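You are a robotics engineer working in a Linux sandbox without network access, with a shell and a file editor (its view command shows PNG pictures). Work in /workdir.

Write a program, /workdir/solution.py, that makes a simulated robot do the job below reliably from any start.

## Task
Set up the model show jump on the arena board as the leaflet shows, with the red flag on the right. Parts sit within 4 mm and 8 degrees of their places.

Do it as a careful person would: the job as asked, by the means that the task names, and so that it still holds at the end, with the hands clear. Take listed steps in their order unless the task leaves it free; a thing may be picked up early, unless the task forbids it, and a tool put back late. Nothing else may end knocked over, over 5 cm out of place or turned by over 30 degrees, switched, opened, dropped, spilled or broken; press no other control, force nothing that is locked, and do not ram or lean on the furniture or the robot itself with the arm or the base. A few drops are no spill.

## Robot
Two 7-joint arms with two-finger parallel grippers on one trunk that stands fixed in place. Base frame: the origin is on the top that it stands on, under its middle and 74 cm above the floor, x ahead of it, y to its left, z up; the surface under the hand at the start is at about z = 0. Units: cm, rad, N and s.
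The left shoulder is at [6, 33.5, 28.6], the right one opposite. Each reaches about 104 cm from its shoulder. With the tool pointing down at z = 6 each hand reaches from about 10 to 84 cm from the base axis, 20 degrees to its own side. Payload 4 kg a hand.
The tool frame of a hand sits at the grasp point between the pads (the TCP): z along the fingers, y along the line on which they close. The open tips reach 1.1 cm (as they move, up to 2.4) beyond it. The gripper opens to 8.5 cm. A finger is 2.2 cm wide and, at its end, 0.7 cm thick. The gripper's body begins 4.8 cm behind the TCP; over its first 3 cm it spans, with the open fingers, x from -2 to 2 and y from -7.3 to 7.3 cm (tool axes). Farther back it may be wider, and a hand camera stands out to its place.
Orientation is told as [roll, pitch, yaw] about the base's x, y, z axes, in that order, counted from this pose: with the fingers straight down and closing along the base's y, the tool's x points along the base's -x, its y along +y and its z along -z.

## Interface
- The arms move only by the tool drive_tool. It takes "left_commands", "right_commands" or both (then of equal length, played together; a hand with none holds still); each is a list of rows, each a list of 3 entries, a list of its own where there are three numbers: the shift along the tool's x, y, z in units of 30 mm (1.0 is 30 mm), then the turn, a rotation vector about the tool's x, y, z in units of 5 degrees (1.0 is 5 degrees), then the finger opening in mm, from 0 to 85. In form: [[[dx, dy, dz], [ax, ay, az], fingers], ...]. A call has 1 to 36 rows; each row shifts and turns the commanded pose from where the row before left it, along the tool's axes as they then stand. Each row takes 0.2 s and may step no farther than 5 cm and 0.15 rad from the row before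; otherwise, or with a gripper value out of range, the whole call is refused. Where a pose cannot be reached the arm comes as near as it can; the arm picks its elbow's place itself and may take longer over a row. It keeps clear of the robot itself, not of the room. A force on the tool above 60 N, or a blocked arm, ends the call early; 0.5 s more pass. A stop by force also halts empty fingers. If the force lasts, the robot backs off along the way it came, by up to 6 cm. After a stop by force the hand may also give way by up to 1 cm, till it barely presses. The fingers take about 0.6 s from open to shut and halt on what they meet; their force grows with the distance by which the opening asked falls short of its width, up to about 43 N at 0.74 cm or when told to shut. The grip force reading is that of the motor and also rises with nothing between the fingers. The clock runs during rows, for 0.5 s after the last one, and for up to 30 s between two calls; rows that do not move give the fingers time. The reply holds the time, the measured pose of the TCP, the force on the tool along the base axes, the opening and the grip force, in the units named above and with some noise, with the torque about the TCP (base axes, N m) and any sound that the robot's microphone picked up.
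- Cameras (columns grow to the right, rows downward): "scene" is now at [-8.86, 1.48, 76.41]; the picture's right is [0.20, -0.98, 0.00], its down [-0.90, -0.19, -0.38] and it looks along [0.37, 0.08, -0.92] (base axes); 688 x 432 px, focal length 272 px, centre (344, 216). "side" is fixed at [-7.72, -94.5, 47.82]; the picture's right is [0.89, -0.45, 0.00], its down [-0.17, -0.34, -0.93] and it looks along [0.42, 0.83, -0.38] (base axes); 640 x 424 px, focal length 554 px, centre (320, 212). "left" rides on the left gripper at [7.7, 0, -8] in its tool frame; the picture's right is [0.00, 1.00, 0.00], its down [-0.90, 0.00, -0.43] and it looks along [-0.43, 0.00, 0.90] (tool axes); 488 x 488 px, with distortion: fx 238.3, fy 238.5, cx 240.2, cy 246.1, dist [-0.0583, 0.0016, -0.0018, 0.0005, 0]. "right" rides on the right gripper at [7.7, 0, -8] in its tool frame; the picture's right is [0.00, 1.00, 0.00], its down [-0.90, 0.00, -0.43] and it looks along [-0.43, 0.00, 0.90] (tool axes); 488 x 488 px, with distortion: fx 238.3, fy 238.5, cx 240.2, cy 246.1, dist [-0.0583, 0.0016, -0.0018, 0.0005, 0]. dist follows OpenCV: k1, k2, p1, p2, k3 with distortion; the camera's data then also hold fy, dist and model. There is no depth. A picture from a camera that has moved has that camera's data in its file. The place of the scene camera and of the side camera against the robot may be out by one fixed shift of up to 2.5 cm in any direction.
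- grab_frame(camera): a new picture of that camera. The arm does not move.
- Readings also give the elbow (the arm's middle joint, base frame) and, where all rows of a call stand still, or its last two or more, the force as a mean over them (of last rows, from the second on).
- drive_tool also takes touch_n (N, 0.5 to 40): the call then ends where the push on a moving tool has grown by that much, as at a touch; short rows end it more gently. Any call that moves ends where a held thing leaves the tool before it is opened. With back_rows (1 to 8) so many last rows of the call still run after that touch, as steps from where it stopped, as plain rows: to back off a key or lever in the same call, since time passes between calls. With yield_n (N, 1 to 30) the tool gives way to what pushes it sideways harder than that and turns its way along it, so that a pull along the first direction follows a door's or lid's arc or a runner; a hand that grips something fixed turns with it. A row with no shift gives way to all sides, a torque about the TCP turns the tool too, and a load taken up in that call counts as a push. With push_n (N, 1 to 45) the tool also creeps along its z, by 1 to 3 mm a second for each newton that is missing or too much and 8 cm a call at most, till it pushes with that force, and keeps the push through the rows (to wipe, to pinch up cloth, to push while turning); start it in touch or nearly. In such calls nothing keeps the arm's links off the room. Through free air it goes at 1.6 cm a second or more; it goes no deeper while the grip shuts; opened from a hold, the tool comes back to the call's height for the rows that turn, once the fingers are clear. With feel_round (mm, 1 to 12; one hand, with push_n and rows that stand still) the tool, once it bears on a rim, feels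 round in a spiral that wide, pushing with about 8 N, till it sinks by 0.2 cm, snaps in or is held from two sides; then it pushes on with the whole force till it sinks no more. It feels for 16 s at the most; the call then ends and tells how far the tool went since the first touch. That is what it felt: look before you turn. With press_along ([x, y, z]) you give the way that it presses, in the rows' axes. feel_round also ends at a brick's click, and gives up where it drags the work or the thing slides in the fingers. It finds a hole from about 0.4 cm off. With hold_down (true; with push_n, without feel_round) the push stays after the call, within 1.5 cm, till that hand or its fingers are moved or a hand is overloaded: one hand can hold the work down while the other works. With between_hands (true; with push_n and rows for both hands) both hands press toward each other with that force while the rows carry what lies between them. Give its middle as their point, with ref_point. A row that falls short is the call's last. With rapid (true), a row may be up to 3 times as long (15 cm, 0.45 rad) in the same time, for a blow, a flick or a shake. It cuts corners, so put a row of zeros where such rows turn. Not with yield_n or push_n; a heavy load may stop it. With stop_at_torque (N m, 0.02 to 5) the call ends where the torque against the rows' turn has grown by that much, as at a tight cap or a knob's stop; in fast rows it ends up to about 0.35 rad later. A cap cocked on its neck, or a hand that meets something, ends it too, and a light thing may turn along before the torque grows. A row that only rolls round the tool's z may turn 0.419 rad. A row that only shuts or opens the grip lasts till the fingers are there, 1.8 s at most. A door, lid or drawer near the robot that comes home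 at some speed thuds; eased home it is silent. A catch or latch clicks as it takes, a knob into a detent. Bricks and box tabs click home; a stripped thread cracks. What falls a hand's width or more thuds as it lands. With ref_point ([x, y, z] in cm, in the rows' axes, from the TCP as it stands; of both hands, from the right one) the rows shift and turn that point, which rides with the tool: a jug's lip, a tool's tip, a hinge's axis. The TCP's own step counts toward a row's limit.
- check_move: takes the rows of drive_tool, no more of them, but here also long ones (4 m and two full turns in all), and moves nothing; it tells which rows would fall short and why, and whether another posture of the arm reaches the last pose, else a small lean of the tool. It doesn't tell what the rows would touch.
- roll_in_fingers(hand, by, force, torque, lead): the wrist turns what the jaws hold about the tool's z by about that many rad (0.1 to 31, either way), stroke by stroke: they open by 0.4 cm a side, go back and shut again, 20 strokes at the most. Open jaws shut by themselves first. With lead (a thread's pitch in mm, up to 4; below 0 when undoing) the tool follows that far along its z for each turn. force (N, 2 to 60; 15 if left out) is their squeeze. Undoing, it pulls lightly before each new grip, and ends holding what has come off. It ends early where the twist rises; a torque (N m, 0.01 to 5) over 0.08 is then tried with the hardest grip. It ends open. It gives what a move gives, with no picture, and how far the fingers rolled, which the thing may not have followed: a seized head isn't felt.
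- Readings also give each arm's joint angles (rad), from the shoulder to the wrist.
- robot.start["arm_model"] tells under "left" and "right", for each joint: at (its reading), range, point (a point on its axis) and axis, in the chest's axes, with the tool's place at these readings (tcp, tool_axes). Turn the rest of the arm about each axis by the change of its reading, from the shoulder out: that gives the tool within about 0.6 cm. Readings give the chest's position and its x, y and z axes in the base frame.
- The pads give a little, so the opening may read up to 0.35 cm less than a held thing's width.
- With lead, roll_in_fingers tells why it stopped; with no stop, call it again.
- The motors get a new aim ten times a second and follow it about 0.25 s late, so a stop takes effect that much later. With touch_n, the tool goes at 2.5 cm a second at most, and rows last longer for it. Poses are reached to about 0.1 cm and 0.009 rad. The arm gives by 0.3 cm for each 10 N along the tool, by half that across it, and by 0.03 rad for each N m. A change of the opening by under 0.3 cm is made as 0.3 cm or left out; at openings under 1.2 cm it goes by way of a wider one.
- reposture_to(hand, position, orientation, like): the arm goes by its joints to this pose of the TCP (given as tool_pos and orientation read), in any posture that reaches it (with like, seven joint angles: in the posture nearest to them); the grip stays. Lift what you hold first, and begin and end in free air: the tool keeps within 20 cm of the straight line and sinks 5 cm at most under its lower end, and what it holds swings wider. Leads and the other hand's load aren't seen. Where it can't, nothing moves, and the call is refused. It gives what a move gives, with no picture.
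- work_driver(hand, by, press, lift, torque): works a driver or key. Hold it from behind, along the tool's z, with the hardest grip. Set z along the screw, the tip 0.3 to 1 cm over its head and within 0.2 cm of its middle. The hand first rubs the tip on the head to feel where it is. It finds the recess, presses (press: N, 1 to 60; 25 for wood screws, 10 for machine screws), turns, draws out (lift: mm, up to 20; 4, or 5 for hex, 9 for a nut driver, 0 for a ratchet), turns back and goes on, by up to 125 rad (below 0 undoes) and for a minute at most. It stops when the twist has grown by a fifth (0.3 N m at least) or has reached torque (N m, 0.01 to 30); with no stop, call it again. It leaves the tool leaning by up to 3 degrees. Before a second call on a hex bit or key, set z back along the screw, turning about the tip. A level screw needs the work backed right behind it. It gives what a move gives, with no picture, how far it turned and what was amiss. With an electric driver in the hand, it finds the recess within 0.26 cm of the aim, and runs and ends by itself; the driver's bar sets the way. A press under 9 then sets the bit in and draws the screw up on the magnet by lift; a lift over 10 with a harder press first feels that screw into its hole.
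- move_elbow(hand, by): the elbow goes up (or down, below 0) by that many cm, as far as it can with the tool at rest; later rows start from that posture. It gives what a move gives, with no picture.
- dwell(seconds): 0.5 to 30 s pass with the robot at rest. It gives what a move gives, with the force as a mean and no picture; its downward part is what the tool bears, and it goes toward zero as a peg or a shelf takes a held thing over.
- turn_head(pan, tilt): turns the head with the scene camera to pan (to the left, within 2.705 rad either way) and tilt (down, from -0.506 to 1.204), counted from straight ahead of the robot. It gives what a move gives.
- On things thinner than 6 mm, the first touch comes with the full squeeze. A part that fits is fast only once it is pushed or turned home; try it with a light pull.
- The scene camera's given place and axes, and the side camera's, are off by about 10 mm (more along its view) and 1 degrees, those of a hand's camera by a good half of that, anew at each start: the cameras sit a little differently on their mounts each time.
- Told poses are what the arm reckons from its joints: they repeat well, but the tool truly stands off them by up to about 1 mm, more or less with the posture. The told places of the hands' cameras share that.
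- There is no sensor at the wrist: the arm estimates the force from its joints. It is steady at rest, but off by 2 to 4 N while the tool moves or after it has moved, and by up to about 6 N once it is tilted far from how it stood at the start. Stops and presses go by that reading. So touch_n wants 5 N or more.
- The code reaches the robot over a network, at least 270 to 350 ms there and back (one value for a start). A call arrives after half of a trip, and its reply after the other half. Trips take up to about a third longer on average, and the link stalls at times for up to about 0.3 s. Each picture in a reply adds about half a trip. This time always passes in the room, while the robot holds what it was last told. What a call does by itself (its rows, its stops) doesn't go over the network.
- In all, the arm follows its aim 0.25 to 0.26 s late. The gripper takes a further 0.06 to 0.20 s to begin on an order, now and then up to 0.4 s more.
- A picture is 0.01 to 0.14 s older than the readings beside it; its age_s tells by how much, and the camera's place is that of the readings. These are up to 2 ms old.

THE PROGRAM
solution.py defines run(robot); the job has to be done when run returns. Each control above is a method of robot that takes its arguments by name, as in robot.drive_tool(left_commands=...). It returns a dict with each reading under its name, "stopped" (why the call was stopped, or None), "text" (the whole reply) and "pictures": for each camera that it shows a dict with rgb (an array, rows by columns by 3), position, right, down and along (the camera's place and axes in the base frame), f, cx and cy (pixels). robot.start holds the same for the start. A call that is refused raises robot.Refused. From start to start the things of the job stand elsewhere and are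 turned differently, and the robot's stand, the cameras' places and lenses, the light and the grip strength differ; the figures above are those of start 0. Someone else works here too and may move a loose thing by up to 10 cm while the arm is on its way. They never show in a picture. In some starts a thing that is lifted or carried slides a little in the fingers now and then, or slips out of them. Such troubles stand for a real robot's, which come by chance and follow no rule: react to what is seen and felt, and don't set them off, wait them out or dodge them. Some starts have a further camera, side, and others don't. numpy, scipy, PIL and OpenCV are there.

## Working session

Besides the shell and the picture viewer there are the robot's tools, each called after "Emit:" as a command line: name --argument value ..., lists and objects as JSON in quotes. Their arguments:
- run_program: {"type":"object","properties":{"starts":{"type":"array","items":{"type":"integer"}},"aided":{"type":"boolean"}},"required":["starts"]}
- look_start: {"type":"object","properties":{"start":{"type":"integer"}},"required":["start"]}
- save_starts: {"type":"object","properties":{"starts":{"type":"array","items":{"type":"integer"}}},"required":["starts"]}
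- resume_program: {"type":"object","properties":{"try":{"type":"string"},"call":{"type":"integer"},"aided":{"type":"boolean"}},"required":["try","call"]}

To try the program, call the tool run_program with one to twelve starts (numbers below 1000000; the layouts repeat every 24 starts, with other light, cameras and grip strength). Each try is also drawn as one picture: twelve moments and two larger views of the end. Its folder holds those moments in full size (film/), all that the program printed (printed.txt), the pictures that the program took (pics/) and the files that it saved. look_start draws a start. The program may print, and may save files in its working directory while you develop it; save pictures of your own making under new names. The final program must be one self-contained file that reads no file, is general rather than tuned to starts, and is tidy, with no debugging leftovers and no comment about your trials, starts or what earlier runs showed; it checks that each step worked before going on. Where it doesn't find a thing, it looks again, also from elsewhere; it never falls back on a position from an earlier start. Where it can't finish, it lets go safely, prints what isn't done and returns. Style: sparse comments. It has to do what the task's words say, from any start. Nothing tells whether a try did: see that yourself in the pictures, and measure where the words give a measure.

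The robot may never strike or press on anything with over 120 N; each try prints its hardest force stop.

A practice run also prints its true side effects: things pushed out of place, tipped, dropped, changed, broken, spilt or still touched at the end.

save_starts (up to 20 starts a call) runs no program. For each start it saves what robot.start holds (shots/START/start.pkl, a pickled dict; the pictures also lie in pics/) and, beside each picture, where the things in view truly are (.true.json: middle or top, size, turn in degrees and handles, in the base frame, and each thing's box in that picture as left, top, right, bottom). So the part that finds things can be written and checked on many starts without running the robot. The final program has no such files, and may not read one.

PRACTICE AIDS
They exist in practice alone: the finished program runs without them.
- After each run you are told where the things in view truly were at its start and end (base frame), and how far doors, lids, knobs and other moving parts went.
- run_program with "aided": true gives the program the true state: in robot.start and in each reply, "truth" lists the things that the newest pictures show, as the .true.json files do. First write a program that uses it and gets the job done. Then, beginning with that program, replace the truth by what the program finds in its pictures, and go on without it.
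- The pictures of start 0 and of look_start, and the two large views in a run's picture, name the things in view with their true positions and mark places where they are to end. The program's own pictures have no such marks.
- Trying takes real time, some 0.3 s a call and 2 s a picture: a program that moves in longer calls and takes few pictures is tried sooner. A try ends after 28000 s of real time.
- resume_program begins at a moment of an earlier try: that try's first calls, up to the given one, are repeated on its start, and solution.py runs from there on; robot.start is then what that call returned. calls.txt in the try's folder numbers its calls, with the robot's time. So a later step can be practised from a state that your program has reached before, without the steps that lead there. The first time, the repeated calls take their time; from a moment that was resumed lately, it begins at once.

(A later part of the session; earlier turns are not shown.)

```bash
cd /workdir && cat src/50_spot* src/55_tumble*
```

```text
# ---------------------------------------------------------------- spotting things by colour and shape

def ramp(x, low, high):
    return np.clip((x - low) / (high - low), 0, 1)


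def colour_maps(view, board=None):
    """How well each pixel fits each of COLOURS, judged against the bench's wood."""
    log = np.log(cv2.GaussianBlur(view.rgb, (0, 0), 0.6) + 4)
    u, v, light = log[..., 0] - log[..., 1], log[..., 2] - log[..., 1], log[..., 1]
    wood = (u > 0.08) & (u < 0.42) & (v < -0.2) & (light > 4)
    if not wood.any():
        return np.zeros(wood.shape + (len(COLOURS),), np.float32)
    bench = wood if board is None else wood & ~silhouette(view, board)
    bench = bench if bench.sum() > 2000 else wood
    bench = bench & (v - u < np.percentile((v - u)[bench], 15) + 0.35)
    u, v = u - np.median(u[bench]), v - np.median(v[bench])
    near = [cv2.blur(cv2.blur(a.astype(np.float32), (61, 61)), (61, 61)) for a in (light * wood, wood)]
    light = light - (near[0] + 0.02 * np.median(light[wood])) / (near[1] + 0.02)
    grey = v - u
    red = ramp(u + 0.3 * v, 0.09, 0.19) * ramp(u, -0.02, 0.08)
    green = ramp(-u - v, 0.06, 0.2) * ramp(-u, 0.08, 0.18) * ramp(-light, 0, 0.2)
    blue = ramp(grey - 0.3 * light, 0.58, 0.76) * ramp(v, 0.3, 0.45)
    pale = ramp(grey + 0.25 * np.maximum(light, 0), 0.22, 0.36)
    white = pale * ramp(light, -0.5, -0.2)
    black = ramp(0.4 * ramp(grey, 0.1, 0.4) - light, 0.5, 0.8) * (1 - red) * (1 - green) * (1 - ramp(grey, 0.6, 0.8))
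    wood = (1 - red) * (1 - green) * (1 - pale) * (1 - black)
    board = ramp(-cv2.GaussianBlur(u + 0.25 * v, (0, 0), 1.2), 0.015, 0.04)
    return np.dstack([red, green, blue, white, black, wood * board, wood * (1 - board), wood, 1 - wood]).astype('f')


def silhouette(view, solid):
    mask = np.zeros(view.size[::-1], np.uint8)
    lines = place(inv(view.T), box_lines(solid)).reshape(-1, 12, 2, 3)
    t = np.linspace(0, 1, 12)[:, None, None, None]
    points = (lines[:, :, 0] * (1 - t) + lines[:, :, 1] * t).transpose(1, 0, 2, 3).reshape(len(lines), -1, 3)
    for p, uv in zip(points, view.pixels(points)):
        if (p[:, 2] > 0.5).sum() > 2:
            cv2.fillConvexPoly(mask, cv2.convexHull(np.rint(uv[p[:, 2] > 0.5]).astype(np.int32)), 1)
    return mask > 0


def agreement(view, kind, poses, colour=None):
    """For each pose, the pixels that the thing would fill, those in clear view and those of the right colour."""
    chosen = slice(None) if colour is None else kind.colours == colour
    M = (inv(view.T) @ np.reshape(poses, (-1, 4, 4))).astype('f')
    turn = M[:, :3, :3].transpose(0, 2, 1)
    p = kind.points[chosen] @ turn + M[:, None, :3, 3]
    facing = -(kind.areas[chosen] @ turn * p).sum(2)
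    grazing = 0.15 * np.linalg.norm(kind.areas[chosen], axis=1) * p[..., 2]
    area = facing * (facing > grazing) * view.f[0] ** 2 / np.maximum(p[..., 2], 3) ** 3
    uv = view.pixels(p)
    u, v = np.rint(np.clip(uv, 0, view.size - 1)).astype(int).transpose(2, 0, 1)
    clear = area * (view.inside(uv) & view.clear[v, u] & (p[..., 2] > 3))
    return area.sum(1), clear.sum(1), (clear * view.colours[v, u, kind.colours[chosen]]).sum(1)


def colour_share(view, kind, T, blocks):
    """The share of a thing's unhidden surface that has its colours; with little surface it nears a doubtful 0.22."""
    points = place(T, kind.points + 0.03 * unit(kind.areas))
    uv = view.project(points)
    area = np.maximum((unit(view.eye - points) * (kind.areas @ T[:3, :3].T)).sum(1), 0)
    area *= view.inside(uv) & ~blocks.hides(view.eye, points)
    u, v = np.rint(np.clip(uv, 0, view.size - 1)).astype(int).T
    return (area @ view.colours[v, u, kind.colours] + 0.22 * 3) / (area.sum() + 3)


def merit(view, kind, poses):
    batches = [agreement(view, kind, poses[i:i + 1500]) for i in range(0, len(poses), 1500)]
    whole, clear, right = np.concatenate(batches, 1)
    return right - 0.45 * clear


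def turned(poses, centres, moves):
    """Each pose after each level move (dx, dy, turn about its centre)."""
    R = turns(Z, moves[:, 2])
    T = np.tile(np.eye(4), (len(poses), len(moves), 1, 1))
    T[..., :3, :3] = R @ poses[:, None, :3, :3]
    T[..., :3, 3] = np.einsum('mij,nj->nmi', R, poses[:, :3, 3] - centres) + centres[:, None] + moves * [1, 1, 0]
    return T


def best_unlike(kind, poses, merits, count, by):
    chosen = []
    for T in poses[np.argsort(-merits)[:300]]:
        if len(chosen) < count and all(unlike(kind, T, other, by) for other in chosen):
            chosen.append(T)
    return np.array(chosen)


def climb(view, kind, poses, keep, steps):
    """Slides and turns the best few unlike poses until their colours fit best."""
    poses = best_unlike(kind, poses, merit(view, kind, poses), keep, 1.5 * steps[0])
    moves = np.array(list(itertools.product((0, -1, 1), repeat=3))) * [1, 1, 1.3 / max(kind.radius, 4)]
    for step in steps:
        tried = turned(poses, poses[:, :3, :3] @ kind.middle + poses[:, :3, 3], moves * step)
        merits = merit(view, kind, tried.reshape(-1, 4, 4)).reshape(len(poses), -1)
        poses = tried[np.arange(len(poses)), merits.argmax(1)]
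    return poses, merits.max(1)


def unlike(kind, A, B, by):
    """Whether two poses put some corner of the thing farther apart than by."""
    corners = place(A, kind.corners)
    return all(np.abs(corners - place(B @ S, kind.corners)).max() > by for S in kind.alike)


def settle(view, kind, T, blocks, slack=1.0, lean=0.004, rise=0.1):
    """Fits a thing that rests near T to the picture's edges; gives its pose and how well it fits."""
    middle = place(T, kind.middle)
    scale = view.f[0] / np.linalg.norm(middle - view.eye)

    def moved(x):
        return pose(middle) @ nudge(x) @ pose(-middle) @ T

    sigma = [slack, slack, rise + 10 * lean, lean, lean, 1.5 * slack / max(kind.radius, 4)]
    reaches = np.maximum(np.array([0.7, 0.45, 0.3, 0.15, 0, 0]) * min(slack * scale, 14), [2.5, 2.5, 2, 2, 1.5, 1.5])
    fit = fit_edges([(view, kind.shape, blocks)], lambda x: [inv(view.T) @ moved(x)], sigma, reaches)
    return moved(fit.x), fit.score[0]


def misfits(view, kind, poses, clear):
    """How badly each pose explains the picture, if faces that look one way, each hollow and its ground have one shade.

    Where a pose puts flowers, any shades will do, at a fixed cost.
    """
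    uv = view.project(np.vstack([place(T, kind.corners) for T in poses]))
    low, high = np.clip(uv.min(0) - 4, 0, view.size - 9), np.clip(uv.max(0) + 4, 8, view.size - 1)
    step = max(np.sqrt((high - low).prod()) / (56 if kind.radius < 4 else 90), 0.4)
    grid = np.stack(np.meshgrid(*(np.arange(a, b, step) for a, b in zip(low, high))), -1)
    ways, faces = view.rays(grid), []
    for T in poses:
        rays = place(inv(T), view.eye), ways @ T[:3, :3]
        hit, points, normals = (kind.solid if kind is PLANTER else kind.shape.solid).cast(*rays)
        face = hit * (1 + np.abs(normals).argmax(1) + 3 * kind.colour_of(points))
        for i, hollow in enumerate(kind.hollows):
            face[hollow.holds(points)] = -1 - 2 * i
            face[hollow.cast(*rays)[0] & ~hit] = -2 - 2 * i
        faces.append(face.reshape(grid.shape[:2]))
    used = cv2.dilate(np.any(faces, 0).astype(np.uint8), np.ones((2 * int(2.5 / step) + 1,) * 2)) > 0
    used &= view.sample(clear.astype('f'), grid) > 0.99
    if used.sum() < 40:
        return np.zeros(len(poses))
    shades, errors = np.log(view.sample(view.tone, grid)[used] + 10), []
    for face in faces:
        A = np.column_stack([cv2.GaussianBlur((face == i).astype('f'), (0, 0), 0.9 / step)[used] for i in np.union1d(face, [0])])
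        A = np.column_stack([A, A[:, :1] * (grid[used] - low) / (high - low)])
        rest = shades - A @ np.linalg.lstsq(A, shades, rcond=1e-3)[0]
        error = np.sqrt((rest ** 2).sum(1) + 0.001)
        errors.append(np.where(face[used] > 3 * COLOURS.index('other'), 0.25, error).mean())
    return np.log(errors) * min(np.sqrt(used.sum() / 900) * step, 1.5)


def differs(A, B):
    return angle(A, B) > 0.8 or apart(A, B) > 3.5


def lead_of(kind, poses, costs):
    """By how much the cheapest pose beats those that really differ from it."""
    best = poses[costs.argmin()]
    others = [cost for cost, T in zip(costs, poses) if all(differs(T, best @ S) for S in kind.alike)]
    return min(min(others, default=np.inf) - costs.min(), 1.0)


def best_fit(view, kind, poses, blocks, slack, fallen, known=None):
    """The best of some rough poses and their rivals once settled, its edges' fit, and its lead over the rivals.

    The lead that a known thing has from earlier pictures counts for the poses that agree with it.
    """
    def costs():
        earlier = [known.lead * differs(T, known.T) if known else 0 for T, _ in fits]
        sunk = [max(-0.25 - view.slop - lowest(kind.solid.at(T)), 0) for T, _ in fits]
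        return misfits(view, kind, [T for T, _ in fits], view.clear) + earlier + sunk

    lean = 0.03 if fallen and (known is None or known.rough) else 0.004
    fits = [settle(view, kind, T, blocks, slack, lean) for T in poses]
    fits += [settle(view, kind, T, blocks, 0.3, lean) for T in rivals(kind, fits[costs().argmin()][0], fallen)]
    cost = costs()
    T, edges = fits[cost.argmin()]
    return T, edges, lead_of(kind, [T for T, _ in fits], cost)


def looks_right(view, kind, T, shown, edges=0.0):
    """Whether that share of the thing is in clear view with its colours in place; well-fitting edges excuse shade."""
    (whole,), (clear,), (right,) = agreement(view, kind, T)
    needed = np.interp(edges, (0.55, 0.8), (0.66, 0.28))
    if clear < max(shown * whole, 25) or right < needed * clear:
        return False
    parts = [agreement(view, kind, T, colour) for colour in set(kind.colours)]
    return all(good[0] > min(needed, 0.4) * seen[0] - 3 - 0.01 * clear for _, seen, good in parts)


def level_poses(xs, ys, yaws):
    moves = np.array(list(itertools.product(xs, ys, yaws)), float)
    return turned(np.eye(4)[None], np.zeros((1, 3)), moves)[0]


def bench_grid(step, reach=90):
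    span = np.arange(-reach, reach + 1, step)
    grid = np.array(list(itertools.product(span, span, [0.0])))
    return grid[(np.linalg.norm(grid, axis=1) < reach) & (grid[:, 0] > -30)]


def colour_at(view, points, colour):
    """A colour's fit at points; 0 where they are out of clear view."""
    p = place(inv(view.T), points)
    uv = view.pixels(p)
    u, v = np.moveaxis(np.rint(np.clip(uv, 0, view.size - 1)).astype(int), -1, 0)
    clear = view.inside(uv) & view.clear[v, u] & (p[..., 2] > 3)
    return clear if colour is None else clear * view.colours[v, u, COLOURS.index(colour)]


def find_board(view, blocks, rise=0.1, near=None):
    """The board, anywhere or near a pose; rise is the doubt about the camera's height."""
    grid = bench_grid(2.5, 70)
    grid = grid[colour_at(view, grid + BOARD_TOP * Z, 'board') > 0.3]
    if near is not None:
        grid = grid[np.linalg.norm(grid - near[:3, 3], axis=1) < 13]
    poses = [] if near is None else [near]
    if len(grid):
        tried = np.concatenate([pose(p) @ level_poses([0], [0], rad(np.arange(0, 180, 10))) for p in grid])
        tried, merits = climb(view, BOARD, tried, 3, (1.5, 1.5, 0.8, 0.5))
        poses += list(tried[merits > 0.7 * merits.max()])
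    fits = [settle(view, BOARD, T @ S, blocks, 1.5, 0.004 + 0.008 * rise, rise) for T in poses for S in QUARTERS[::2]]
    T, score = max(fits, key=lambda fit: fit[1], default=(None, 0))
    return T if score > 0.5 else None


def fit_mount(views, boards, known=None):
    """How a camera sits off its told pose, and the board's pose, from the board as each view shows it."""
    start = flat(*boards[-1][:2, 3], 0, heading(boards[-1])) if known is None else known
    sigma = np.array([1.0] * 3 + [0.015] * 3 + ([2, 2, 0.03, 0.05] if known is None else [1e-3] * 4))
    corners = BOARD.corners[1::2]

    def poses(x):
        return [inv(view.told @ nudge(x)) @ start @ flat(*x[6:]) for view in views]

    def miss(x):
        off = [place(M, corners) - place(inv(view.T) @ T, corners) for M, view, T in zip(poses(x), views, boards)]
        return np.append(np.ravel(off) / 0.1, x / sigma)

    x = least_squares(miss, np.zeros(10), loss='soft_l1', x_scale=sigma).x
    sights = [(view, BOARD.shape, view.robot) for view in views]
    fit = fit_edges(sights, lambda more: poses(x + more), sigma, [4, 3, 2, 2, 1.5])
    x = x + fit.x
    for view in views:
        view.T = view.told @ nudge(x)
    board = start @ flat(*x[6:])
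    return nudge(x), flat(*board[:2, 3], 0, heading(board))


def border_counts(view, poses, outer, inner, beyond=()):
    """For each pose, how many pairs of points have wood at the outer and none at the inner or beyond."""
    counts = []
    for batch in np.array_split(poses, len(poses) // 3000 + 1):
        a, b, *more = (p @ batch[:, :3, :3].transpose(0, 2, 1) + batch[:, None, :3, 3] for p in (outer, inner, *beyond))
        strays = sum(colour_at(view, p, 'wood') for p in [b] + more)
        counts.append((colour_at(view, a, 'wood') * colour_at(view, b, 'other') - strays).sum(1))
    return np.concatenate(counts)


def find_house(view, near=None):
    """The house wall runs along the bench's far edge."""
    poses = level_poses([0], np.arange(30, 110, 1.0), [0])
    poses = np.concatenate([flat(0, 0, 0, rad(turn)) @ poses for turn in range(-170, -9)])
    if near is not None:
        poses = poses[np.linalg.norm(poses[:, :3, 3] - near[:3, 3], axis=1) < 8]
    line = np.outer(np.arange(-110, 111, 2.5), X)
    counts = border_counts(view, poses, line - 1.5 * Y, line + 1.5 * Y, [line + 6 * Y, line + 12 * Y])
    return poses[counts.argmax()] if counts.max() > 6 else None


def find_leaflet(view, house, blocks, near=None):
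    poses = house @ level_poses(np.arange(-80, 80, 1.5), np.arange(-42, -13, 1.5), rad(np.arange(-30, 31, 3)))
    if near is not None:
        poses = poses[np.linalg.norm(poses[:, :3, 3] - near[:3, 3], axis=1) < 10]
    up = LEAFLET.solid.R[0, :, 1]
    foot = np.outer(np.arange(-20, 21, 2.5), X)
    sides = [(s * 21.15 * X + t * up, s * 1.5 * X) for s in (1, -1) for t in np.arange(1, 14, 1.5)]
    outer = np.vstack([foot - 2 * Y] + [p + out for p, out in sides])
    inner = np.vstack([foot + 1.2 * up] + [p - out for p, out in sides])
    counts = border_counts(view, poses, outer, inner)
    rough = [settle(view, LEAFLET, T, blocks, 2.5)[0] for T in best_unlike(LEAFLET, poses, counts, 6, 3)]
    fits = [settle(view, LEAFLET, T, blocks, 1.0) for T in rough]
    T, score = max(fits, key=lambda fit: fit[1] + 0.2 * (fit is fits[0]))
    return T if counts.max() > 8 and score > 0.45 else None


def spot_parts(view, kinds, levels, allowed, blocks, fallen=()):
    """Parts that account for coloured patches in clear view, as (kind, pose, lead), the largest first."""
    found = []
    for colour in sorted({colour for kind in kinds for colour, _ in kind.marks}):
        mask = (view.colours[..., COLOURS.index(colour)] > 0.5) & view.clear
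        _, _, stats, centres = cv2.connectedComponentsWithStats(mask.astype(np.uint8))
        for area, centre in zip(stats[1:, cv2.CC_STAT_AREA], centres[1:]):
            ground = view.on_level(centre, 2.0)[0]
            size = area * (np.linalg.norm(ground - view.eye) / view.f[0]) ** 2
            if area < 4 or not 0.25 < size < 400 or not allowed(ground):
                continue
            for kind in kinds:
                poses = patch_poses(view, kind, colour, centre, levels(ground), kind in fallen)
                if not len(poses):
                    continue
                whole = agreement(view, kind, poses, COLOURS.index(colour))[0]
                poses = poses[(area < 1.8 * whole + 10) & (area > 0.03 * whole)]
                if len(poses):
                    keep = 10 if kind in fallen else 4
                    poses, merits = climb(view, kind, poses, keep, (1.4, 1.4, 0.7, 0.7, 0.35))
                    if kind in fallen and kind.radius > 4:
                        poses = np.concatenate([poses, propped(kind, poses[merits.argmax()], view.eye)])
                        poses, merits = climb(view, kind, poses, 6, (0.7, 0.7, 0.35))
                    if looks_right(view, kind, poses[merits.argmax()], 0.4, 0.7):
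                        found.append((merits.max(), kind, poses[merits > 0.7 * merits.max()]))
    parts = []
    for _, kind, poses in sorted(found, key=lambda f: -f[0]):
        shown, room = (0.8, 0.6) if kind.radius < 4 and kind not in fallen else (0.45, 0.25)
        poses = [T for T in poses if looks_right(view, kind, T, shown, 0.7)]
        if poses:
            T, edges, lead = best_fit(view, kind, poses, blocks, 0.7, kind in fallen)
            free, busy = clutter(view, kind, T)
            sharp = edges > 0.72 and agreement(view, kind, T)[1][0] > 300
            distinct = sharp or (busy < 0.7 if kind.radius > 4 else free > room and busy < 0.16)
            if edges > 0.4 and distinct and looks_right(view, kind, T, shown, edges):
                parts.append((kind, T, lead))
                view.clear &= ~silhouette(view, kind.solid.at(T).grown(0.25))
    return parts


def clutter(view, kind, T):
    """The share of a ring round a thing that is in clear view, and the share of that which isn't bare wood."""
    solid = kind.solid.at(T)
    ring = silhouette(view, solid.grown(1.3)) & ~silhouette(view, solid.grown(0.5))
    clear = ring & view.clear
    return clear.sum() / max(ring.sum(), 1), view.colours[clear, COLOURS.index('other')].sum() / max(clear.sum(), 1)


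def rivals(kind, T, fallen):
    """Poses that fill nearly the same outline."""
    if kind in POLE.values():
        return [T @ pose(x * X) for x in (-7, 7)]
    if kind in STANDARD.values() and T[2, 2] > 0.9:
        return [T @ flat(0, 0, 0, turn) for turn in rad([30, -30])]
    pivot = pose(kind.middle * np.eye(3)[kind.long])
    pivot[2, 3] = kind.shape.solid.corners()[..., 2].max() / 2
    poses = [T]
    for R in Rotation.create_group('O').as_matrix():
        F = T @ pivot @ pose(R=R) @ inv(pivot)
        rests = any(rest[2] @ F[2, :3] > 0.9 for rest in (kind.rests if fallen else UPRIGHT))
        if abs(R[kind.long, kind.long]) > 0.9 and rests and all(angle(F, other @ S) > 0.1 for other in poses for S in kind.alike):
            poses.append(shifted(F, (lowest(kind.solid.at(T)) - lowest(kind.solid.at(F))) * Z))
    return poses[1:]


def patch_poses(view, kind, colour, pixel, levels, fallen):
    """Poses that would put one of a kind's marks at a pixel."""
    poses = [np.zeros((0, 4, 4))]
    yaws = np.arange(0, 2 * np.pi, min(0.39, 1.4 / kind.radius))
    for mark in (np.array(at, float) for c, at in kind.marks if c == colour):
        for R, level in itertools.product(kind.rests if fallen else UPRIGHT,
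                                          levels + kind.levels if fallen else kind.levels or levels):
            T = kind.resting(R, level)
            at = place(T, mark)
            T = shifted(T, view.on_level(pixel, at[2])[0] - at)
            poses.append(turned(T[None], place(T, mark)[None], np.outer(yaws, Z))[0])
    return np.concatenate(poses)


# ---------------------------------------------------------------- things that have fallen and may lie anyhow

def jolted(kind, T, moves):
    """A pose after each move: a shift, and a turn about the thing's middle."""
    R, middle = Rotation.from_rotvec(moves[:, 3:]).as_matrix(), place(T, kind.middle)
    poses = np.tile(np.eye(4), (len(moves), 1, 1))
    poses[:, :3, :3], poses[:, :3, 3] = R @ T[:3, :3], R @ (T[:3, 3] - middle) + middle + moves[:, :3]
    return poses


def propped(kind, T, eye):
    """Poses that lie along the same line as T when seen from the eye."""
    sight = unit(eye - place(T, kind.middle))
    normal = unit(np.cross(sight, T[:3, kind.long]))
    moves = [np.append(near * sight, turn * normal) for near in np.arange(-1.2, 9, 1.2) for turn in rad(np.arange(0, 360, 12))]
    return jolted(kind, T, np.array(moves))


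def joint_merit(views, kind, poses):
    sunk = -(poses[:, 2, :3] @ kind.corners.T + poses[:, 2, 3:]).min(1)
    merits = sum(merit(view, kind, poses) for view in views)
    return merits - np.abs(merits) * np.maximum(sunk - 0.5, 0)


def tumble(views, kind, T):
    """Moves a pose every way until its colours fit all the views best."""
    rng = np.random.default_rng(0)
    for spread in (1.2, 1.2, 0.8, 0.8, 0.6, 0.5, 0.4, 0.3, 0.2, 0.15):
        moves = rng.normal(0, spread, (60, 6)) * (rng.random((60, 6)) < 0.6) / np.repeat([1, max(kind.radius, 3)], 3)
        poses = np.append(jolted(kind, T, moves), [T], 0)
        T = poses[joint_merit(views, kind, poses).argmax()]
    return T


def rested(kind, T):
    """A pose tipped about the thing's middle onto its nearest rest; a pole is only rolled."""
    turn = Rotation.align_vectors([Z], [T[:3, :3] @ kind.nearest_rest(T)[2]])[0].as_rotvec()
    if kind in POLE.values():
        turn = -np.arctan2(T[2, 1], T[2, 2]) * T[:3, 0]
    return jolted(kind, T, np.append(np.zeros(3), turn)[None])[0]


def settle_jointly(views, kind, T, blocks, level=False):
    sigma = np.array([0.5] * 3 + [0.002 if level else 0.5 / max(kind.radius, 4)] * 2 + [0.5 / max(kind.radius, 4)])
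    for reaches in ([5, 4, 3, 2.5], [2.5, 2, 1.5, 1.5]):
        fit = fit_edges([(view, kind.shape, view.robot + blocks) for view in views],
                        lambda x: [inv(view.T) @ jolted(kind, T, x[None])[0] for view in views], sigma, reaches)
        T = jolted(kind, T, fit.x[None])[0]
    return rested(kind, T) if kind in POLE.values() else T, np.array(fit.score)


def triangulate(views, kind, guess, eye, blocks):
    """A thing's pose from several views and a guess as seen from the eye, its edges' fit in each, and its lead."""
    def costs():
        poses = [T for T, _ in fits]
        sunk = [max(-0.25 - min(lowest(solid), solid.gap(blocks, 0)), 0) for solid in map(kind.solid.at, poses)]
        _, clear, right = sum(np.array(agreement(view, kind, np.array(poses))) for view in views)
        match = 0.3 * np.array([edges.sum() for _, edges in fits]) + 0.5 * len(views) * right / np.maximum(clear, 1)
        return sum(misfits(view, kind, poses, view.clear) for view in views) + sunk - match

    poses = np.concatenate([propped(kind, T, eye) for T in [guess] + rivals(kind, guess, True)])
    starts = best_unlike(kind, poses, joint_merit(views, kind, poses), 6, 2.0)
    poses = np.array([tumble(views, kind, T) for T in starts])
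    poses = best_unlike(kind, poses, joint_merit(views, kind, poses), 4, 0.6)
    fits = [settle_jointly(views, kind, T, blocks) for T in [guess, *poses]]
    best = fits[costs().argmin()][0]
    rolls = [best @ flat(0, 0, 0, rad(turn)) for turn in (30, -30)] if kind in STANDARD.values() else []
    fits += [settle_jointly(views, kind, T, blocks) for T in rolls or rivals(kind, rested(kind, best), True)]
    fits.append(settle_jointly(views, kind, rested(kind, fits[costs().argmin()][0]), blocks, True))
    cost = costs()
    cost[-1] -= 0.15
    T, edges = fits[cost.argmin()]
    return T, edges, lead_of(kind, [T for T, _ in fits], cost)
```

```bash
cd /workdir && cat src/90_job.py; for f in /tmp/fd3_flag.log /tmp/fd3_cup.log; do echo $f; grep -c . $f; grep FAIL $f | head -10; tail -n 3 $f; done
```

```text
# ---------------------------------------------------------------- the job

WIDE_MARGIN, MARGIN, TIGHT_MARGIN = 5.0, 1.2, 0.4  # kept from the leaflet and the house wall


def vantage(target, azimuth, lean, height):
    """The tool pose whose camera looks at a point from a height."""
    R = spin(Z * azimuth) @ spin(-Y * lean) @ DOWN
    along = R @ CAMERA_ALONG
    return pose(target + along * (height - target[2]) / along[2] - R @ CAMERA_AT, R)


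def spot(T, cost=0.0, onward=None):
    """A place on the bare bench, as a goal; onward() tells the cost of going on from there."""
    return SimpleNamespace(kind=None, T=T, hover=4.0, cost=cost, onward=onward)


def persist(step, *arguments):
    for _ in range(2):
        try:
            return step(*arguments)
        except Trouble as trouble:
            print(f'Trying again: {trouble}.')
    return step(*arguments)


class Job:
    def __init__(self, robot):
        self.robot, self.world = robot, World()
        self.arms = [Arm(robot, name) for name in HANDS]
        self.scene_mount, self.margin = np.eye(4), WIDE_MARGIN
        self.busy, self.view, self.overview = None, None, None
        self.failed, self.unsure, self.visited = [], [], []

    # ---- getting about and looking

    def other(self, arm):
        return self.arms[arm is self.arms[0]]

    def space(self, arm, but=(), high=False, parked=False):
        world, other = self.world, self.other(arm)
        body = other.rest.body if parked else other.body()
        unknown = [k for k in STANDARD.values() if k in world.lacking() and not (arm.load and arm.load.kind is k)]
        floor = OVER_ALL_PARTS if high or unknown else OVER_LOW_PARTS
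        return Space(arm.kin, world.things(but), world.fixtures(self.margin) + body.grown(1.2), floor)

    def choose_rest(self, arm):
        """A high, folded pose, as far round to the arm's own side as the house wall allows."""
        for azimuth in np.sign(arm.kin.shoulder[1]) * rad(np.arange(-40, 101, 10)):
            T = flat(*arm.kin.shoulder[:2], 50, azimuth) @ pose(26 * X, spin(Z * np.pi) @ DOWN)
            hand = hand_solid(8.5).at(T)
            if hand.gap(self.world.fixtures(self.margin), 2) >= 2 or not arm.rest:
                body = join([arm.kin.base, arm.kin.links(arm.kin.solve(T, 0)[0][0]), hand])
                arm.rest = SimpleNamespace(T=T, body=body)
            else:
                break

    def park(self, arm):
        if apart(arm.tool, arm.rest.T) > 2:
            arm.travel(arm.rest.T, self.space(arm, high=True))

    def use(self, arm):
        self.park(self.other(arm))
        self.busy = arm

    def look(self, arm=None):
        camera = arm.name if arm else 'scene'
        view = View(self.robot.grab_frame(camera=camera)['pictures'][camera], arm.mount if arm else self.scene_mount)
        view.slop, view.tool = (0.0, arm.tool) if arm else (0.8, None)
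        parts = [TRUNK] + [a.body() for a in self.arms if a is not arm]
        parts = [join(parts).grown(0.8)]
        if arm:
            parts += [(arm.kin.base + arm.kin.links(arm.q)).grown(0.5), (finger_solid(arm.width).grown(0.2) + PALM).at(arm.tool)]
            parts += [arm.load.kind.solid.at(arm.tool @ arm.hold).grown(0.25)] if arm.load else []
        view.robot = join(parts)
        self.view = view
        return view

    def vantages(self, arm, target, points):
        """Tool poses to look at a target from, each with its lean and the points that it would show."""
        fixed = join([TRUNK, self.other(arm).rest.body, arm.kin.base] + [s.grown(-0.1) for s in self.world.placed()])
        start = CHANCE.uniform(0, 0.5)
        for azimuth, lean, height in itertools.product(start + rad(np.arange(0, 360, 30)), rad([0, 20, -20, 35]), (32, 38)):
            T = vantage(target, azimuth, lean, height)
            if stretch(arm.kin, T) < 1:
                eye = place(T, CAMERA_AT)
                shows = unit(points - eye) @ T[:3, :3] @ CAMERA_ALONG > np.cos(rad(40))
                shows[shows] = ~(fixed + (finger_solid(8.5) + PALM).at(T)).hides(eye, points[shows] + unit(eye - points[shows]))
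                cost = abs(lean) + 0.03 * (height - 32) + reaching_back(arm.kin, T)
                yield SimpleNamespace(arm=arm, T=T, target=target, shows=shows, cost=cost)

    def look_from(self, options):
        """Goes to the first of the vantages that can be reached and takes a picture."""
        spaces = {arm: self.space(arm, high=True, parked=True) for arm in self.arms}
        for option in options:
            arm, space = option.arm, spaces[option.arm]
            hand = hand_solid(8.5).at(option.T)
            if lowest(hand) < OVER_ALL_PARTS + 1 or hand.gap(space.things, 3) < 3 or hand.gap(space.column, 1) < 1:
                continue
            if any(cost < 0.8 for _, cost in space.postures(option.T[None])):
                self.use(arm)
                arm.opening = 8.5
                try:
                    arm.travel(option.T, self.space(arm, high=True))
                except Trouble:
                    continue
                return self.look(arm)

    def look_at(self, target, points):
        """A picture of the first point with as many of the others as may be, by choice from a new side."""
        options = [v for arm in self.arms for v in self.vantages(arm, target, points) if v.shows[0]]
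        most = max([v.shows.sum() for v in options], default=1)

        def cost(v):
            stale = sum(apart(v.T, T) < 12 and angle(v.T, T) < 0.6 for T in self.visited)
            return v.cost + 0.3 * (v.arm is not self.busy) - 2 * v.shows.sum() / most + 0.3 * stale + CHANCE.uniform(0, 0.2)

        view = self.look_from(sorted(options, key=cost))
        self.visited += [view.tool] if view else []
        return view

    # ---- finding things

    def survey(self):
        world = self.world
        pan, tilt = self.robot.start['head pan, tilt']
        for by in (0, 0.5, -0.5, 0):
            if by or self.view:
                self.robot.turn_head(pan=pan + by, tilt=tilt)
            if world.leaflet is None or world.board is None:
                world.see_room(self.look())
                world.board = find_board(self.view, self.view.robot, 1.5) if world.board is None else world.board
            if not by and world.leaflet is not None and world.board is not None:
                break
        if world.board is None:
            raise Trouble("the board wasn't found")
        for arm in self.arms:
            self.choose_rest(arm)
        views = [view for arm in self.arms for view in persist(self.calibrate, arm)]
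        persist(self.park, self.busy)
        self.calibrate_scene(self.look())
        self.margin = MARGIN
        for arm in self.arms:
            self.choose_rest(arm)
        for view in views + [self.overview]:
            world.observe(view)
        persist(self.search, lambda: not world.lacking(), world.board[:3, 3])

    def calibrate(self, arm):
        """Finds how the hand's camera truly sits, from pictures of the board from several sides."""
        world = self.world
        points = place(world.board, BOARD.shape.points[::8])
        options = [v for x in (-7, 7) for v in self.vantages(arm, place(world.board, (x, 0, BOARD_TOP)), points)]
        views, boards = [], []
        for _ in range(8):
            def cost(v):
                turns_from = [angle(v.T, view.tool) for view in views]
                if not views:
                    return 2 * v.cost - 3 * v.shows.mean() + 0.1 * angle(v.T, arm.tool)
                same_end = np.linalg.norm(v.target - views[-1].on_level(views[-1].centre, BOARD_TOP)) < 7
                return 2 * v.cost - 3 * v.shows.mean() + 2 * max(1.1 - min(turns_from), 0) + 0.1 * turns_from[-1] + same_end
            options.sort(key=cost)
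            view = self.look_from(options)
            if view is None:
                break
            options = [v for v in options if angle(v.T, view.tool) > 0.1]
            world.prepare(view)
            T = find_board(view, view.robot, 0.7, world.board)
            if T is not None:
                views.append(view)
                boards.append(T)
            if len(views) == 4:
                break
        if len(views) < 3:
            raise Trouble(f"the {arm.name} camera didn't see the board")
        arm.mount, world.board = fit_mount(views, boards)
        return views

    def calibrate_scene(self, view):
        world = self.world
        world.prepare(view)
        T = find_board(view, view.robot, 1.5, world.board)
        if T is not None:
            self.scene_mount = fit_mount([view], [T], world.board)[0]
        world.see_room(view)
        self.overview = view

    def search(self, found, near, radius=np.inf):
        """Looks over the bench, outward from a point, till found() or till all of it has been seen."""
        world = self.world
        while not found():
            points = world.unseen[world.on_bench(world.unseen) & (np.linalg.norm(world.unseen - near, axis=1) < radius)]
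            if not len(points):
                return False
            bare = colour_at(self.overview, points[:, None] + bench_grid(1, 3.6), 'wood').mean(1) > 0.97
            points = points[np.argsort(np.linalg.norm(points - near, axis=1) + 50 * bare * (radius == np.inf))]
            close = points[np.linalg.norm(points - points[0], axis=1) < 32]
            view = self.look_at((points[0] + close.mean(0)) / 2, close + 2 * Z)
            if view:
                world.observe(view)
            world.unseen = world.unseen[np.linalg.norm(world.unseen - points[0], axis=1) > (1 if view else 8)]
        return True

    def look_over_all(self):
        self.park(self.busy)
        self.overview = self.look()
        self.world.observe(self.overview)

    def examine(self, thing):
        """Pins down a part that may lie anyhow, from several sides; forgets it if the pictures don't bear it out."""
        world, kind, middle = self.world, thing.kind, thing.middle
        known = world.placed() + [t.solid for t in world.loose if t is not thing and not (t.doubt or t.rough)]
        blocks = join(known + [BOARD.solid.at(world.board)])
        points = np.vstack([place(thing.T, kind.corners), middle + (0.3 * kind.radius + 1) * Z])
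        options = [v for arm in self.arms for v in self.vantages(arm, middle, points) if v.shows.mean() > 0.4]
        views, found = [], None

        def cost(v):
            sight = unit(place(v.T, CAMERA_AT) - middle)
            alike = max((sight @ unit(view.eye - middle) for view in views), default=0)
            return (0.5 * v.cost + 0.5 * (v.arm is not self.busy) + 0.1 * angle(v.T, v.arm.tool)
                    - 2 * v.shows.mean() + 8 * max(alike - 0.8, 0))

        while len(views) < 5 and not (found and found.lead > 0.4):
            view = self.look_from(sorted(options, key=cost))
            if view is None:
                break
            world.prepare(view, known)
            views.append(view)
            if len(views) > 2:
                T, edges, lead = triangulate(views, kind, thing.T, (thing.view or view).eye, blocks)
                if sum(e > 0.5 and looks_right(v, kind, T, 0.25, e) for v, e in zip(views, edges)) > 1:
                    found = Thing(kind, T, 0.2, views[edges.argmax()], lead)
        world.remove(thing)
        if found:
            world.loose.append(found)
        else:
            world.lose(kind, middle)

    def find(self, kind):
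        """All the loose parts of a kind: a missing one is looked for where it was lost, then everywhere."""
        world = self.world

        def found():
            return kind not in world.lacking()

        near = world.lost.get(kind, world.board[:3, 3])
        for again in range(6):
            if again in (3, 5):
                self.look_over_all()
            self.search(found, near, 18 if again < 3 else np.inf)
            for thing in sorted(world.loose, key=lambda t: t.doubt):
                if thing.kind is kind and (thing.rough or thing.doubt and kind in world.fallen):
                    self.examine(thing)
            if found():
                return [t for t in world.loose if t.kind is kind and not t.doubt]
            world.fallen.add(kind)
            world.lose(kind, near, 16 if again < 2 else np.inf)
        raise Unfound(f"a {kind.name} wasn't found")

    # ---- bringing a part to its place

    def reluctance(self, arm, tool, thing=None):
        failures = sum(a is arm and apart(T, tool) < 1.5 and angle(T, tool) < 0.3 for a, T in self.failed)
        cost = 2.5 * failures if failures < 3 else np.inf
        if thing is None:
            return cost
        there = apart(backed_off(tool), arm.tool) < 2 and angle(tool, arm.tool) < 0.15
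        leaning = 0.3 < thing.T[2, 2] < 0.9
        return cost + 0.4 * (arm is not self.busy) + 0.1 * angle(tool, arm.tool) - 0.7 * there - 3 * leaning

    def plan(self, things, goals, limit=np.inf, gone=()):
        spaces = {(arm, thing): self.space(arm, [thing, *gone], parked=True) for arm in self.arms for thing in things}
        return best_plan(self.arms, things, goals, lambda *key: spaces[key], self.reluctance, limit)

    def free_spots(self, kind, R):
        """Poses on bare bench for a part turned by R, well within reach."""
        world, spots = self.world, []
        around = world.things() + world.fixtures(self.margin + 3)
        grid = bench_grid(4, 62)
        reach = np.array([np.linalg.norm(grid[:, :2] - arm.kin.shoulder[:2], axis=1) for arm in self.arms])
        for p in grid[np.argsort(np.maximum(np.abs(reach - 46).max(0), 8) + 0.1 * np.abs(reach - 46).min(0))]:
            if any(np.linalg.norm(p[:2] - T[:2, 3]) < 7 for T in spots):
                continue
            for yaw in rad(np.arange(0, 360, 45)):
                T = flat(*p, yaw) @ kind.resting(R, 0.0)
                solid = kind.solid.at(T)
                ground = solid.grown(2).corners().reshape(-1, 3) * [1, 1, 0]
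                if solid.gap(around, 5) >= 4.5 and colour_at(self.overview, ground, 'wood').mean() > 0.8:
                    spots.append(T)
            if len(spots) >= 20:
                break
        return spots

    def hemmed_in(self, kind, T):
        """Whether a part lies on the board, or so near that the jump, built as far as its turn, would keep both hands from it."""
        world = self.world
        turn = max(i for i, s in enumerate(world.slots) if s.kind is kind)
        before = [s for i, s in enumerate(world.slots) if i < turn or s.filled]
        jump = join([BOARD.solid] + [s.kind.solid.at(s.at).grown(0.5) for s in before]).at(world.board)
        spaces = [Space(arm.kin, jump, self.space(arm, parked=True).fixtures, 0) for arm in self.arms]
        on_board = BOARD_TOP in world.levels(place(T, kind.middle))
        return on_board or jump.gap(kind.solid.at(T), 15) < 15 and not any(open_grasps(spaces, kind, T))

    def moving_aside(self, thing):
        spots = self.free_spots(thing.kind, thing.kind.nearest_rest(thing.T))
< truncated lines 309-398 >
...ng.view is self.view and self.view.tool is arm.tool and apart(arm.tool, backed_off(tool)) < 2.5
                    and angle(arm.tool, tool) < 0.2):
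                if thing.lead > 0.2:
                    return plan
                world.observe(self.look_at(thing.middle, thing.middle[None]) or self.look(arm))
                continue
            self.use(arm)
            arm.opening = max(plan.opening, 5.0)
            try:
                arm.travel(backed_off(tool), self.space(arm), [tool] + lift_poses(tool))
            except Trouble:
                self.failed.append((arm, tool))
                continue
            if thing.slot:
                board = world.see_board(self.look(arm), thing.slot.at[:3, 3])
                plan.grasp.tool = tool if board is None else board @ thing.slot.at @ inv(plan.grasp.hold)
                return plan
            thing.error = max(thing.error, 0.3)
            world.observe(self.look(arm))
            if thing.view is not self.view and thing in world.loose:
                self.failed.append((arm, tool))
                world.mistrust(thing)
                self.find(thing.kind)
        raise Trouble(f"the {kind.name} wasn't seen well enough to take")

    def study(self, arm, thing, hold):
        """How a gripped part sits in the fingers, or None if it isn't there."""
        view, others = self.look(arm), self.world.things([thing])
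        thing.likeness = thing.kind.shape
        return hold if hidden(thing.kind, arm.tool, hold, others) > 0.45 else learn_hold(view, arm, thing, hold, others, 0.35)

    def take(self, plan):
        arm, thing, grasp = plan.arm, plan.thing, plan.grasp
        arm.opening, hold = plan.opening, None
        arm.drive(line(arm.aim, backed_off(grasp.tool), 1) + [backed_off(grasp.tool)] * 2)
        if not arm.move(grasp.tool, 0.45, touch_n=9):
            arm.set_fingers(grasp.width - 0.8)
            off = inv(arm.tool) @ grasp.tool
            if abs(arm.width - grasp.width) < 0.25:
                hold = pose(off[:3, 3] * [1, 0, 1], spin(rotvec(off[:3, :3]) * Y)) @ grasp.hold
                hold = hold if thing.slot else self.study(arm, thing, hold)
        if hold is None:
            arm.set_fingers(plan.opening)
            arm.move(backed_off(grasp.tool))
            self.failed.append((arm, grasp.tool))
            thing.view, thing.error = None, 1.0
            raise Trouble(f'the fingers missed the {thing.kind.name}')
        self.world.remove(thing)
        arm.load, arm.hold = thing, hold
        if thing.slot:
            self.unsure = [s for s in self.world.slots if s.filled]
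            arm.move(shifted(arm.aim, thing.slot.hover * Z), 0.3)
            self.study(arm, thing, hold)
        else:
            up, back = (T @ inv(grasp.tool) @ arm.aim for T in lift_poses(grasp.tool))
            arm.drive(line(arm.aim, up, 0.5) + [up] + line(up, back, 1.5))

    def let_go(self, arm):
        arm.move(shifted(arm.aim, 0.05 * Z))
        arm.load = None
        arm.set_fingers(arm.width + 0.8)
        clear = backed_off(arm.aim, 2)
        arm.drive(line(arm.aim, clear, 0.7) + line(clear, backed_off(arm.aim), 1.7))

    def lower(self, arm, tool, entry):
        """Lowers the load toward a tool pose till it touches, slowly where it enters and lands."""
        foot = place(arm.hold, arm.load.kind.foot)
        if angle(arm.tool, tool) < min(rad(0.8), 0.04 / np.linalg.norm(foot - foot.mean(0), axis=1).max()):
            tool = shifted(arm.tool, place(tool, foot.mean(0)) - place(arm.tool, foot.mean(0)))
        aim = tool @ inv(arm.tool) @ arm.aim
        heights = [(arm.aim - aim)[2, 3]]
        while heights[-1] > -1.0:
            heights.append(heights[-1] - (0.12 if heights[-1] < 0.5 or abs(heights[-1] - entry) < 0.6 else 0.35))
        poses = [shifted(aim, height * Z) for height in heights]
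        arm.drive(line(arm.aim, poses[0], 0.5) + poses, touch_n=6)

    def bring(self, arm, tool, hover):
        arm.travel(shifted(tool, hover * Z), self.space(arm), [tool])

    def put_down(self, arm, T):
        for _ in range(2):
            tool = T @ inv(arm.hold)
            self.bring(arm, tool, 4.0)
            with suppress(Trouble):
                self.check_hold(arm, self.look(arm))
            if angle(tool, T @ inv(arm.hold)) < rad(3):
                break
        self.lower(arm, T @ inv(arm.hold), 0.0)
        kind = arm.load.kind
        self.world.loose.append(Thing(kind, shifted(T, -lowest(kind.solid.at(T)) * Z), 0.5, rough=T[2, 2] < 0.9))
        self.let_go(arm)
        self.world.observe(self.look(arm))

    def check_hold(self, arm, view):
        things = self.world.things()
        hold, fit = see_load(view, arm, things)
        covered = hidden(arm.load.kind, arm.tool, arm.hold, things)
        if fit < 0.42:
            hold = learn_hold(view, arm, arm.load, arm.hold, things, 0.7) if covered < 0.25 else None
        if hold is not None and covered < 0.7:
            arm.hold = hold
        elif fit < 0.38 and covered < 0.25:
            raise Trouble(f"the {arm.load.kind.name} wasn't made out in the fingers")

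    def sight_slot(self, plan, landed=False):
        """The tool pose that would seat the load, from one picture of both it and the board.

        Close over a post the camera may see none of the board; then the last sighting on the way down holds.
        """
        arm, goal, view = plan.arm, plan.goal, self.look(plan.arm)
        with suppress(Trouble if landed else ()):
            self.check_hold(arm, view)
        view.robot += goal.kind.solid.at(arm.tool @ arm.hold).grown(0.15)
        board = self.world.see_board(view, goal.at[:3, 3] + goal.entry * Z)
        plan.board = plan.board if board is None else board
        if plan.board is None:
            raise Trouble("the board wasn't where it had been")
        return plan.board @ goal.at @ plan.turn @ inv(arm.hold)

    def poise(self, plan, tool):
        """Brings the load just over its slot, looking till it stands right; gives the tool pose that would seat it."""
        arm, goal, kind = plan.arm, plan.goal, plan.goal.kind
        for _ in range(4):
            over = shifted(tool, (goal.entry + 0.9) * Z)
            rise = lowest(kind.solid.at(over @ arm.hold)) - lowest(kind.solid.at(arm.tool @ arm.hold))
            up, across = shifted(arm.aim, max(rise, 0) * Z), shifted(over, max(-rise, 0) * Z)
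            slid = unlike(kind, arm.hold, plan.grasp.hold, 0.3)
            if slid and setting(self.space(arm), kind, arm, tool @ arm.hold, goal.entry) == np.inf:
                arm.move(up, 0.5)
                raise Trouble(f'the {kind.name} has slid too far in the fingers')
            met = arm.drive(line(arm.aim, up, 0.5) + line(up, across, 1.0) + line(across, over, 0.7), touch_n=9)
            before, tool = tool, self.sight_slot(plan)
            if not met and not unlike(kind, before @ arm.hold, tool @ arm.hold, 0.4):
                return tool
        raise Trouble(f"the {kind.name} didn't come to rest over its place")

    def standing_off(self, arm, tool):
        """How far the load's foot is above the seat that a tool pose gives it, and how far beside it."""
        foot = place(arm.hold, arm.load.kind.foot)
        off = place(arm.tool, foot) - place(tool, foot)
        return min(off[:, 2].max(), off[:, 2].mean() + 0.15), np.linalg.norm(off[:, :2].mean(0))

    def seat(self, plan, tool, attempt):
        """Lowers the poised load, pressing or feeling it in where it sticks; tells whether it is home, and the new aim."""
        arm, goal = plan.arm, plan.goal
        home = min(0.45, 0.55 * goal.entry)
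        aside = spin(2.4 * attempt * Z) @ X * 0.04 * np.sqrt(max(attempt - 1, 0))
        self.lower(arm, shifted(tool, aside), goal.entry)
        tool = self.sight_slot(plan, landed=True)
        above, beside = self.standing_off(arm, tool)
        entered = above < goal.entry - 0.45
        if above > home and goal.kind not in POLE.values() and (entered or attempt and goal.kind not in STANDARD.values()):
            feel = {} if entered else {'feel_round': 2}
            arm.drive([arm.aim] * 4, push_n=9, press_along=(-arm.aim[2, :3]).tolist(), **feel)
            tool = self.sight_slot(plan, landed=True)
            above, beside = self.standing_off(arm, tool)
        threaded = above < goal.entry - 3 and beside < 1
        return threaded or above < home and beside < 0.35, tool

    def fit_in(self, plan):
        """Puts the load in its slot. One that lands on the rim is lifted and aimed anew."""
        arm, goal, world = plan.arm, plan.goal, self.world
        tool = world.board @ goal.at @ plan.turn @ inv(arm.hold)
        for _ in range(3):
            self.bring(arm, tool, goal.hover)
            self.unsure = [goal] + [s for s in world.slots if s.filled]
            before, tool = tool, self.sight_slot(plan)
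            if apart(before, tool) < 1.5:
                break
        tool = self.poise(plan, tool)
        for attempt in range(7):
            home, tool = self.seat(plan, tool, attempt)
            if home:
                self.let_go(arm)
                goal.filled, self.unsure = True, []
                self.inspect([goal], self.look(arm))
                return
            tool = self.poise(plan, tool)
        raise Trouble(f"{goal.name} didn't go home")

    def inspect(self, slots, view=None):
        """Checks in pictures whether slots are filled; tells whether all is as believed, and corrects what isn't."""
        world, open_, against = self.world, list(slots), dict.fromkeys(slots, 0)
        for _ in range(3 + len(slots) // 3):
            if not open_:
                break
            points = np.array([place(s.at, s.kind.middle * [1, 1, 2] + 0.7 * Z) for s in open_])
            focus = (points[0] + points.mean(0)) / 2
            view = view or self.look_at(place(world.board, focus), place(world.board, points))
            if view:
                world.prepare(view)
            board = view and world.see_board(view, focus, anew=True)
            for s in list(open_) if board is not None else []:
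                there = world.see_slot(view, board, s)
                against[s] = 0 if there == s.filled else against[s] + (there is not None)
                if there == s.filled or against[s] > 1:
                    open_.remove(s)
            open_, view = open_[1:] + open_[:1], None
        wrong = [s for s in slots if against[s]]
        for s in wrong:
            s.filled = not s.filled
            if not s.filled:
                world.fallen.add(s.kind)
                world.lose(s.kind, place(world.board, s.at[:3, 3]))
        return not wrong

    def set_aside(self, arm):
        """Puts the load on bare bench, with the tips as low as they can go."""
        kind = arm.load.kind
        space, spots = self.space(arm), self.free_spots(kind, kind.nearest_rest(arm.tool @ arm.hold))
        for lift, T in itertools.product((0, 0.4, 1.0), spots):
            T = shifted(T, lift * Z)
            if not self.reluctance(arm, T @ inv(arm.hold)) and setting(space, kind, arm, T, 4.0) < np.inf:
                return self.put_down(arm, T)
        raise Trouble(f'there is no spot to put the {kind.name} down')

    def recover(self):
        """Empties the hands after a trouble, and checks what may have changed on the board."""
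        for arm in self.arms:
            if arm.load and arm.width < arm.opening + 0.25:
                self.world.fallen.add(arm.load.kind)
                self.world.lose(arm.load.kind, arm.tool[:3, 3])
                if np.linalg.norm((arm.tool - self.world.board)[:2, 3]) < 25 + arm.load.kind.radius:
                    self.unsure = self.unsure or [s for s in self.world.slots if s.filled]
                arm.load = None
            elif arm.load:
                self.failed.append((arm, arm.bound_for))
                self.set_aside(arm)
                self.unsure = [s for s in self.unsure if s.filled]
        self.inspect(self.unsure)
        self.unsure = []

    def build(self):
        world, troubles = self.world, 0
        for _ in range(80):
            try:
                self.recover()
                slots = first([s for s in step if not s.filled] for step in world.steps)
                if slots is None:
                    if self.inspect(world.slots):
                        return
                    continue
                plan = self.approach(slots)
                self.take(plan)
                self.margin = MARGIN
                if plan.goal.kind:
                    self.fit_in(plan)
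                    troubles = 0
                else:
                    self.put_down(plan.arm, plan.goal.T @ plan.turn)
            except Unfound:
                if self.inspect(slots):
                    raise
            except Trouble as trouble:
                troubles += 1
                if troubles > 8:
                    raise
                print(f'Trying again: {trouble}.')

    def withdraw(self, arm):
        """Sets down whatever the hand still holds, and clears the bench."""
        try:
            if arm.load:
                arm.move(shifted(arm.aim, -lowest(arm.carried().at(arm.tool)) * Z), 0.3, touch_n=6)
                self.let_go(arm)
            if arm.rest:
                self.park(arm)
        except (Trouble, Halt) as trouble:
            print(f'While withdrawing: {trouble}.')


def run(robot):
    job = Job(robot)
    try:
        job.survey()
        job.build()
    except (Trouble, Halt) as trouble:
        print(f'Stopping: {trouble}.')
    for arm in job.arms:
        job.withdraw(arm)
    undone = [s.name for s in job.world.slots if not s.filled]
    print('Not done: ' + ', '.join(undone) + '.' if undone else 'The jump is set up.')
/tmp/fd3_flag.log
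48
3 0 FAIL white flag up [0. 0. 1.] [27. -1.] cpu 8 TROUBLE no way
15 0 FAIL red flag up [0. 0. 1.] [18.  0.] cpu 15 TROUBLE no way
4 1 FAIL white flag up [0. 0. 1.] [-2. 25.] cpu 7 TROUBLE no way
15 1 FAIL red flag up [0. 0. 1.] [17.  2.] cpu 12 TROUBLE no way
21 1 ok   red flag up [ 0. -1.  0.] [24. 18.] cpu 9 >S0:r12 :l37
22 1 ok   red flag up [ 0. -1.  0.] [25. 22.] cpu 55 PUSH7 >S0:r12 :l53
23 1 ok   red flag up [0. 1. 0.] [13. 24.] cpu 18 >S0:l0 :r45
/tmp/fd3_cup.log
48
5 0 FAIL cup up [0. 1. 0.] [-3. 21.] cpu 12 TROUBLE no way
11 0 FAIL cup up [ 0. -1.  0.] [ 18. -15.] cpu 10 TROUBLE no way
14 0 FAIL cup up [ 0. -1.  0.] [ -6. -18.] cpu 18 TROUBLE no way
15 0 FAIL cup up [1. 0. 0.] [ 3. 10.] cpu 66 OFF->S1:l0 OFF-tall standard>S1:l0 red flag>S1:l37 tall standard:l0 :l0 TROUBLE no way
18 0 FAIL cup up [0. 0. 1.] [ 28. -24.] cpu 6 TROUBLE no way
17 1 FAIL cup up [ 0.  0. -1.] [-3. 11.] cpu 21 TROUBLE no way
21 1 ok   cup up [ 0. -1.  0.] [-4. 25.] cpu 52 PUSH6 >S0:r0 >S1:r53 :r0
22 1 ok   cup up [ 0.  0. -1.] [19.  0.] cpu 197 >S0:l37 >S0:l0 :r45
23 1 ok   cup up [0. 1. 0.] [-2. 21.] cpu 39 PUSH6 >S0:r0 >S1:r53 :l0
```

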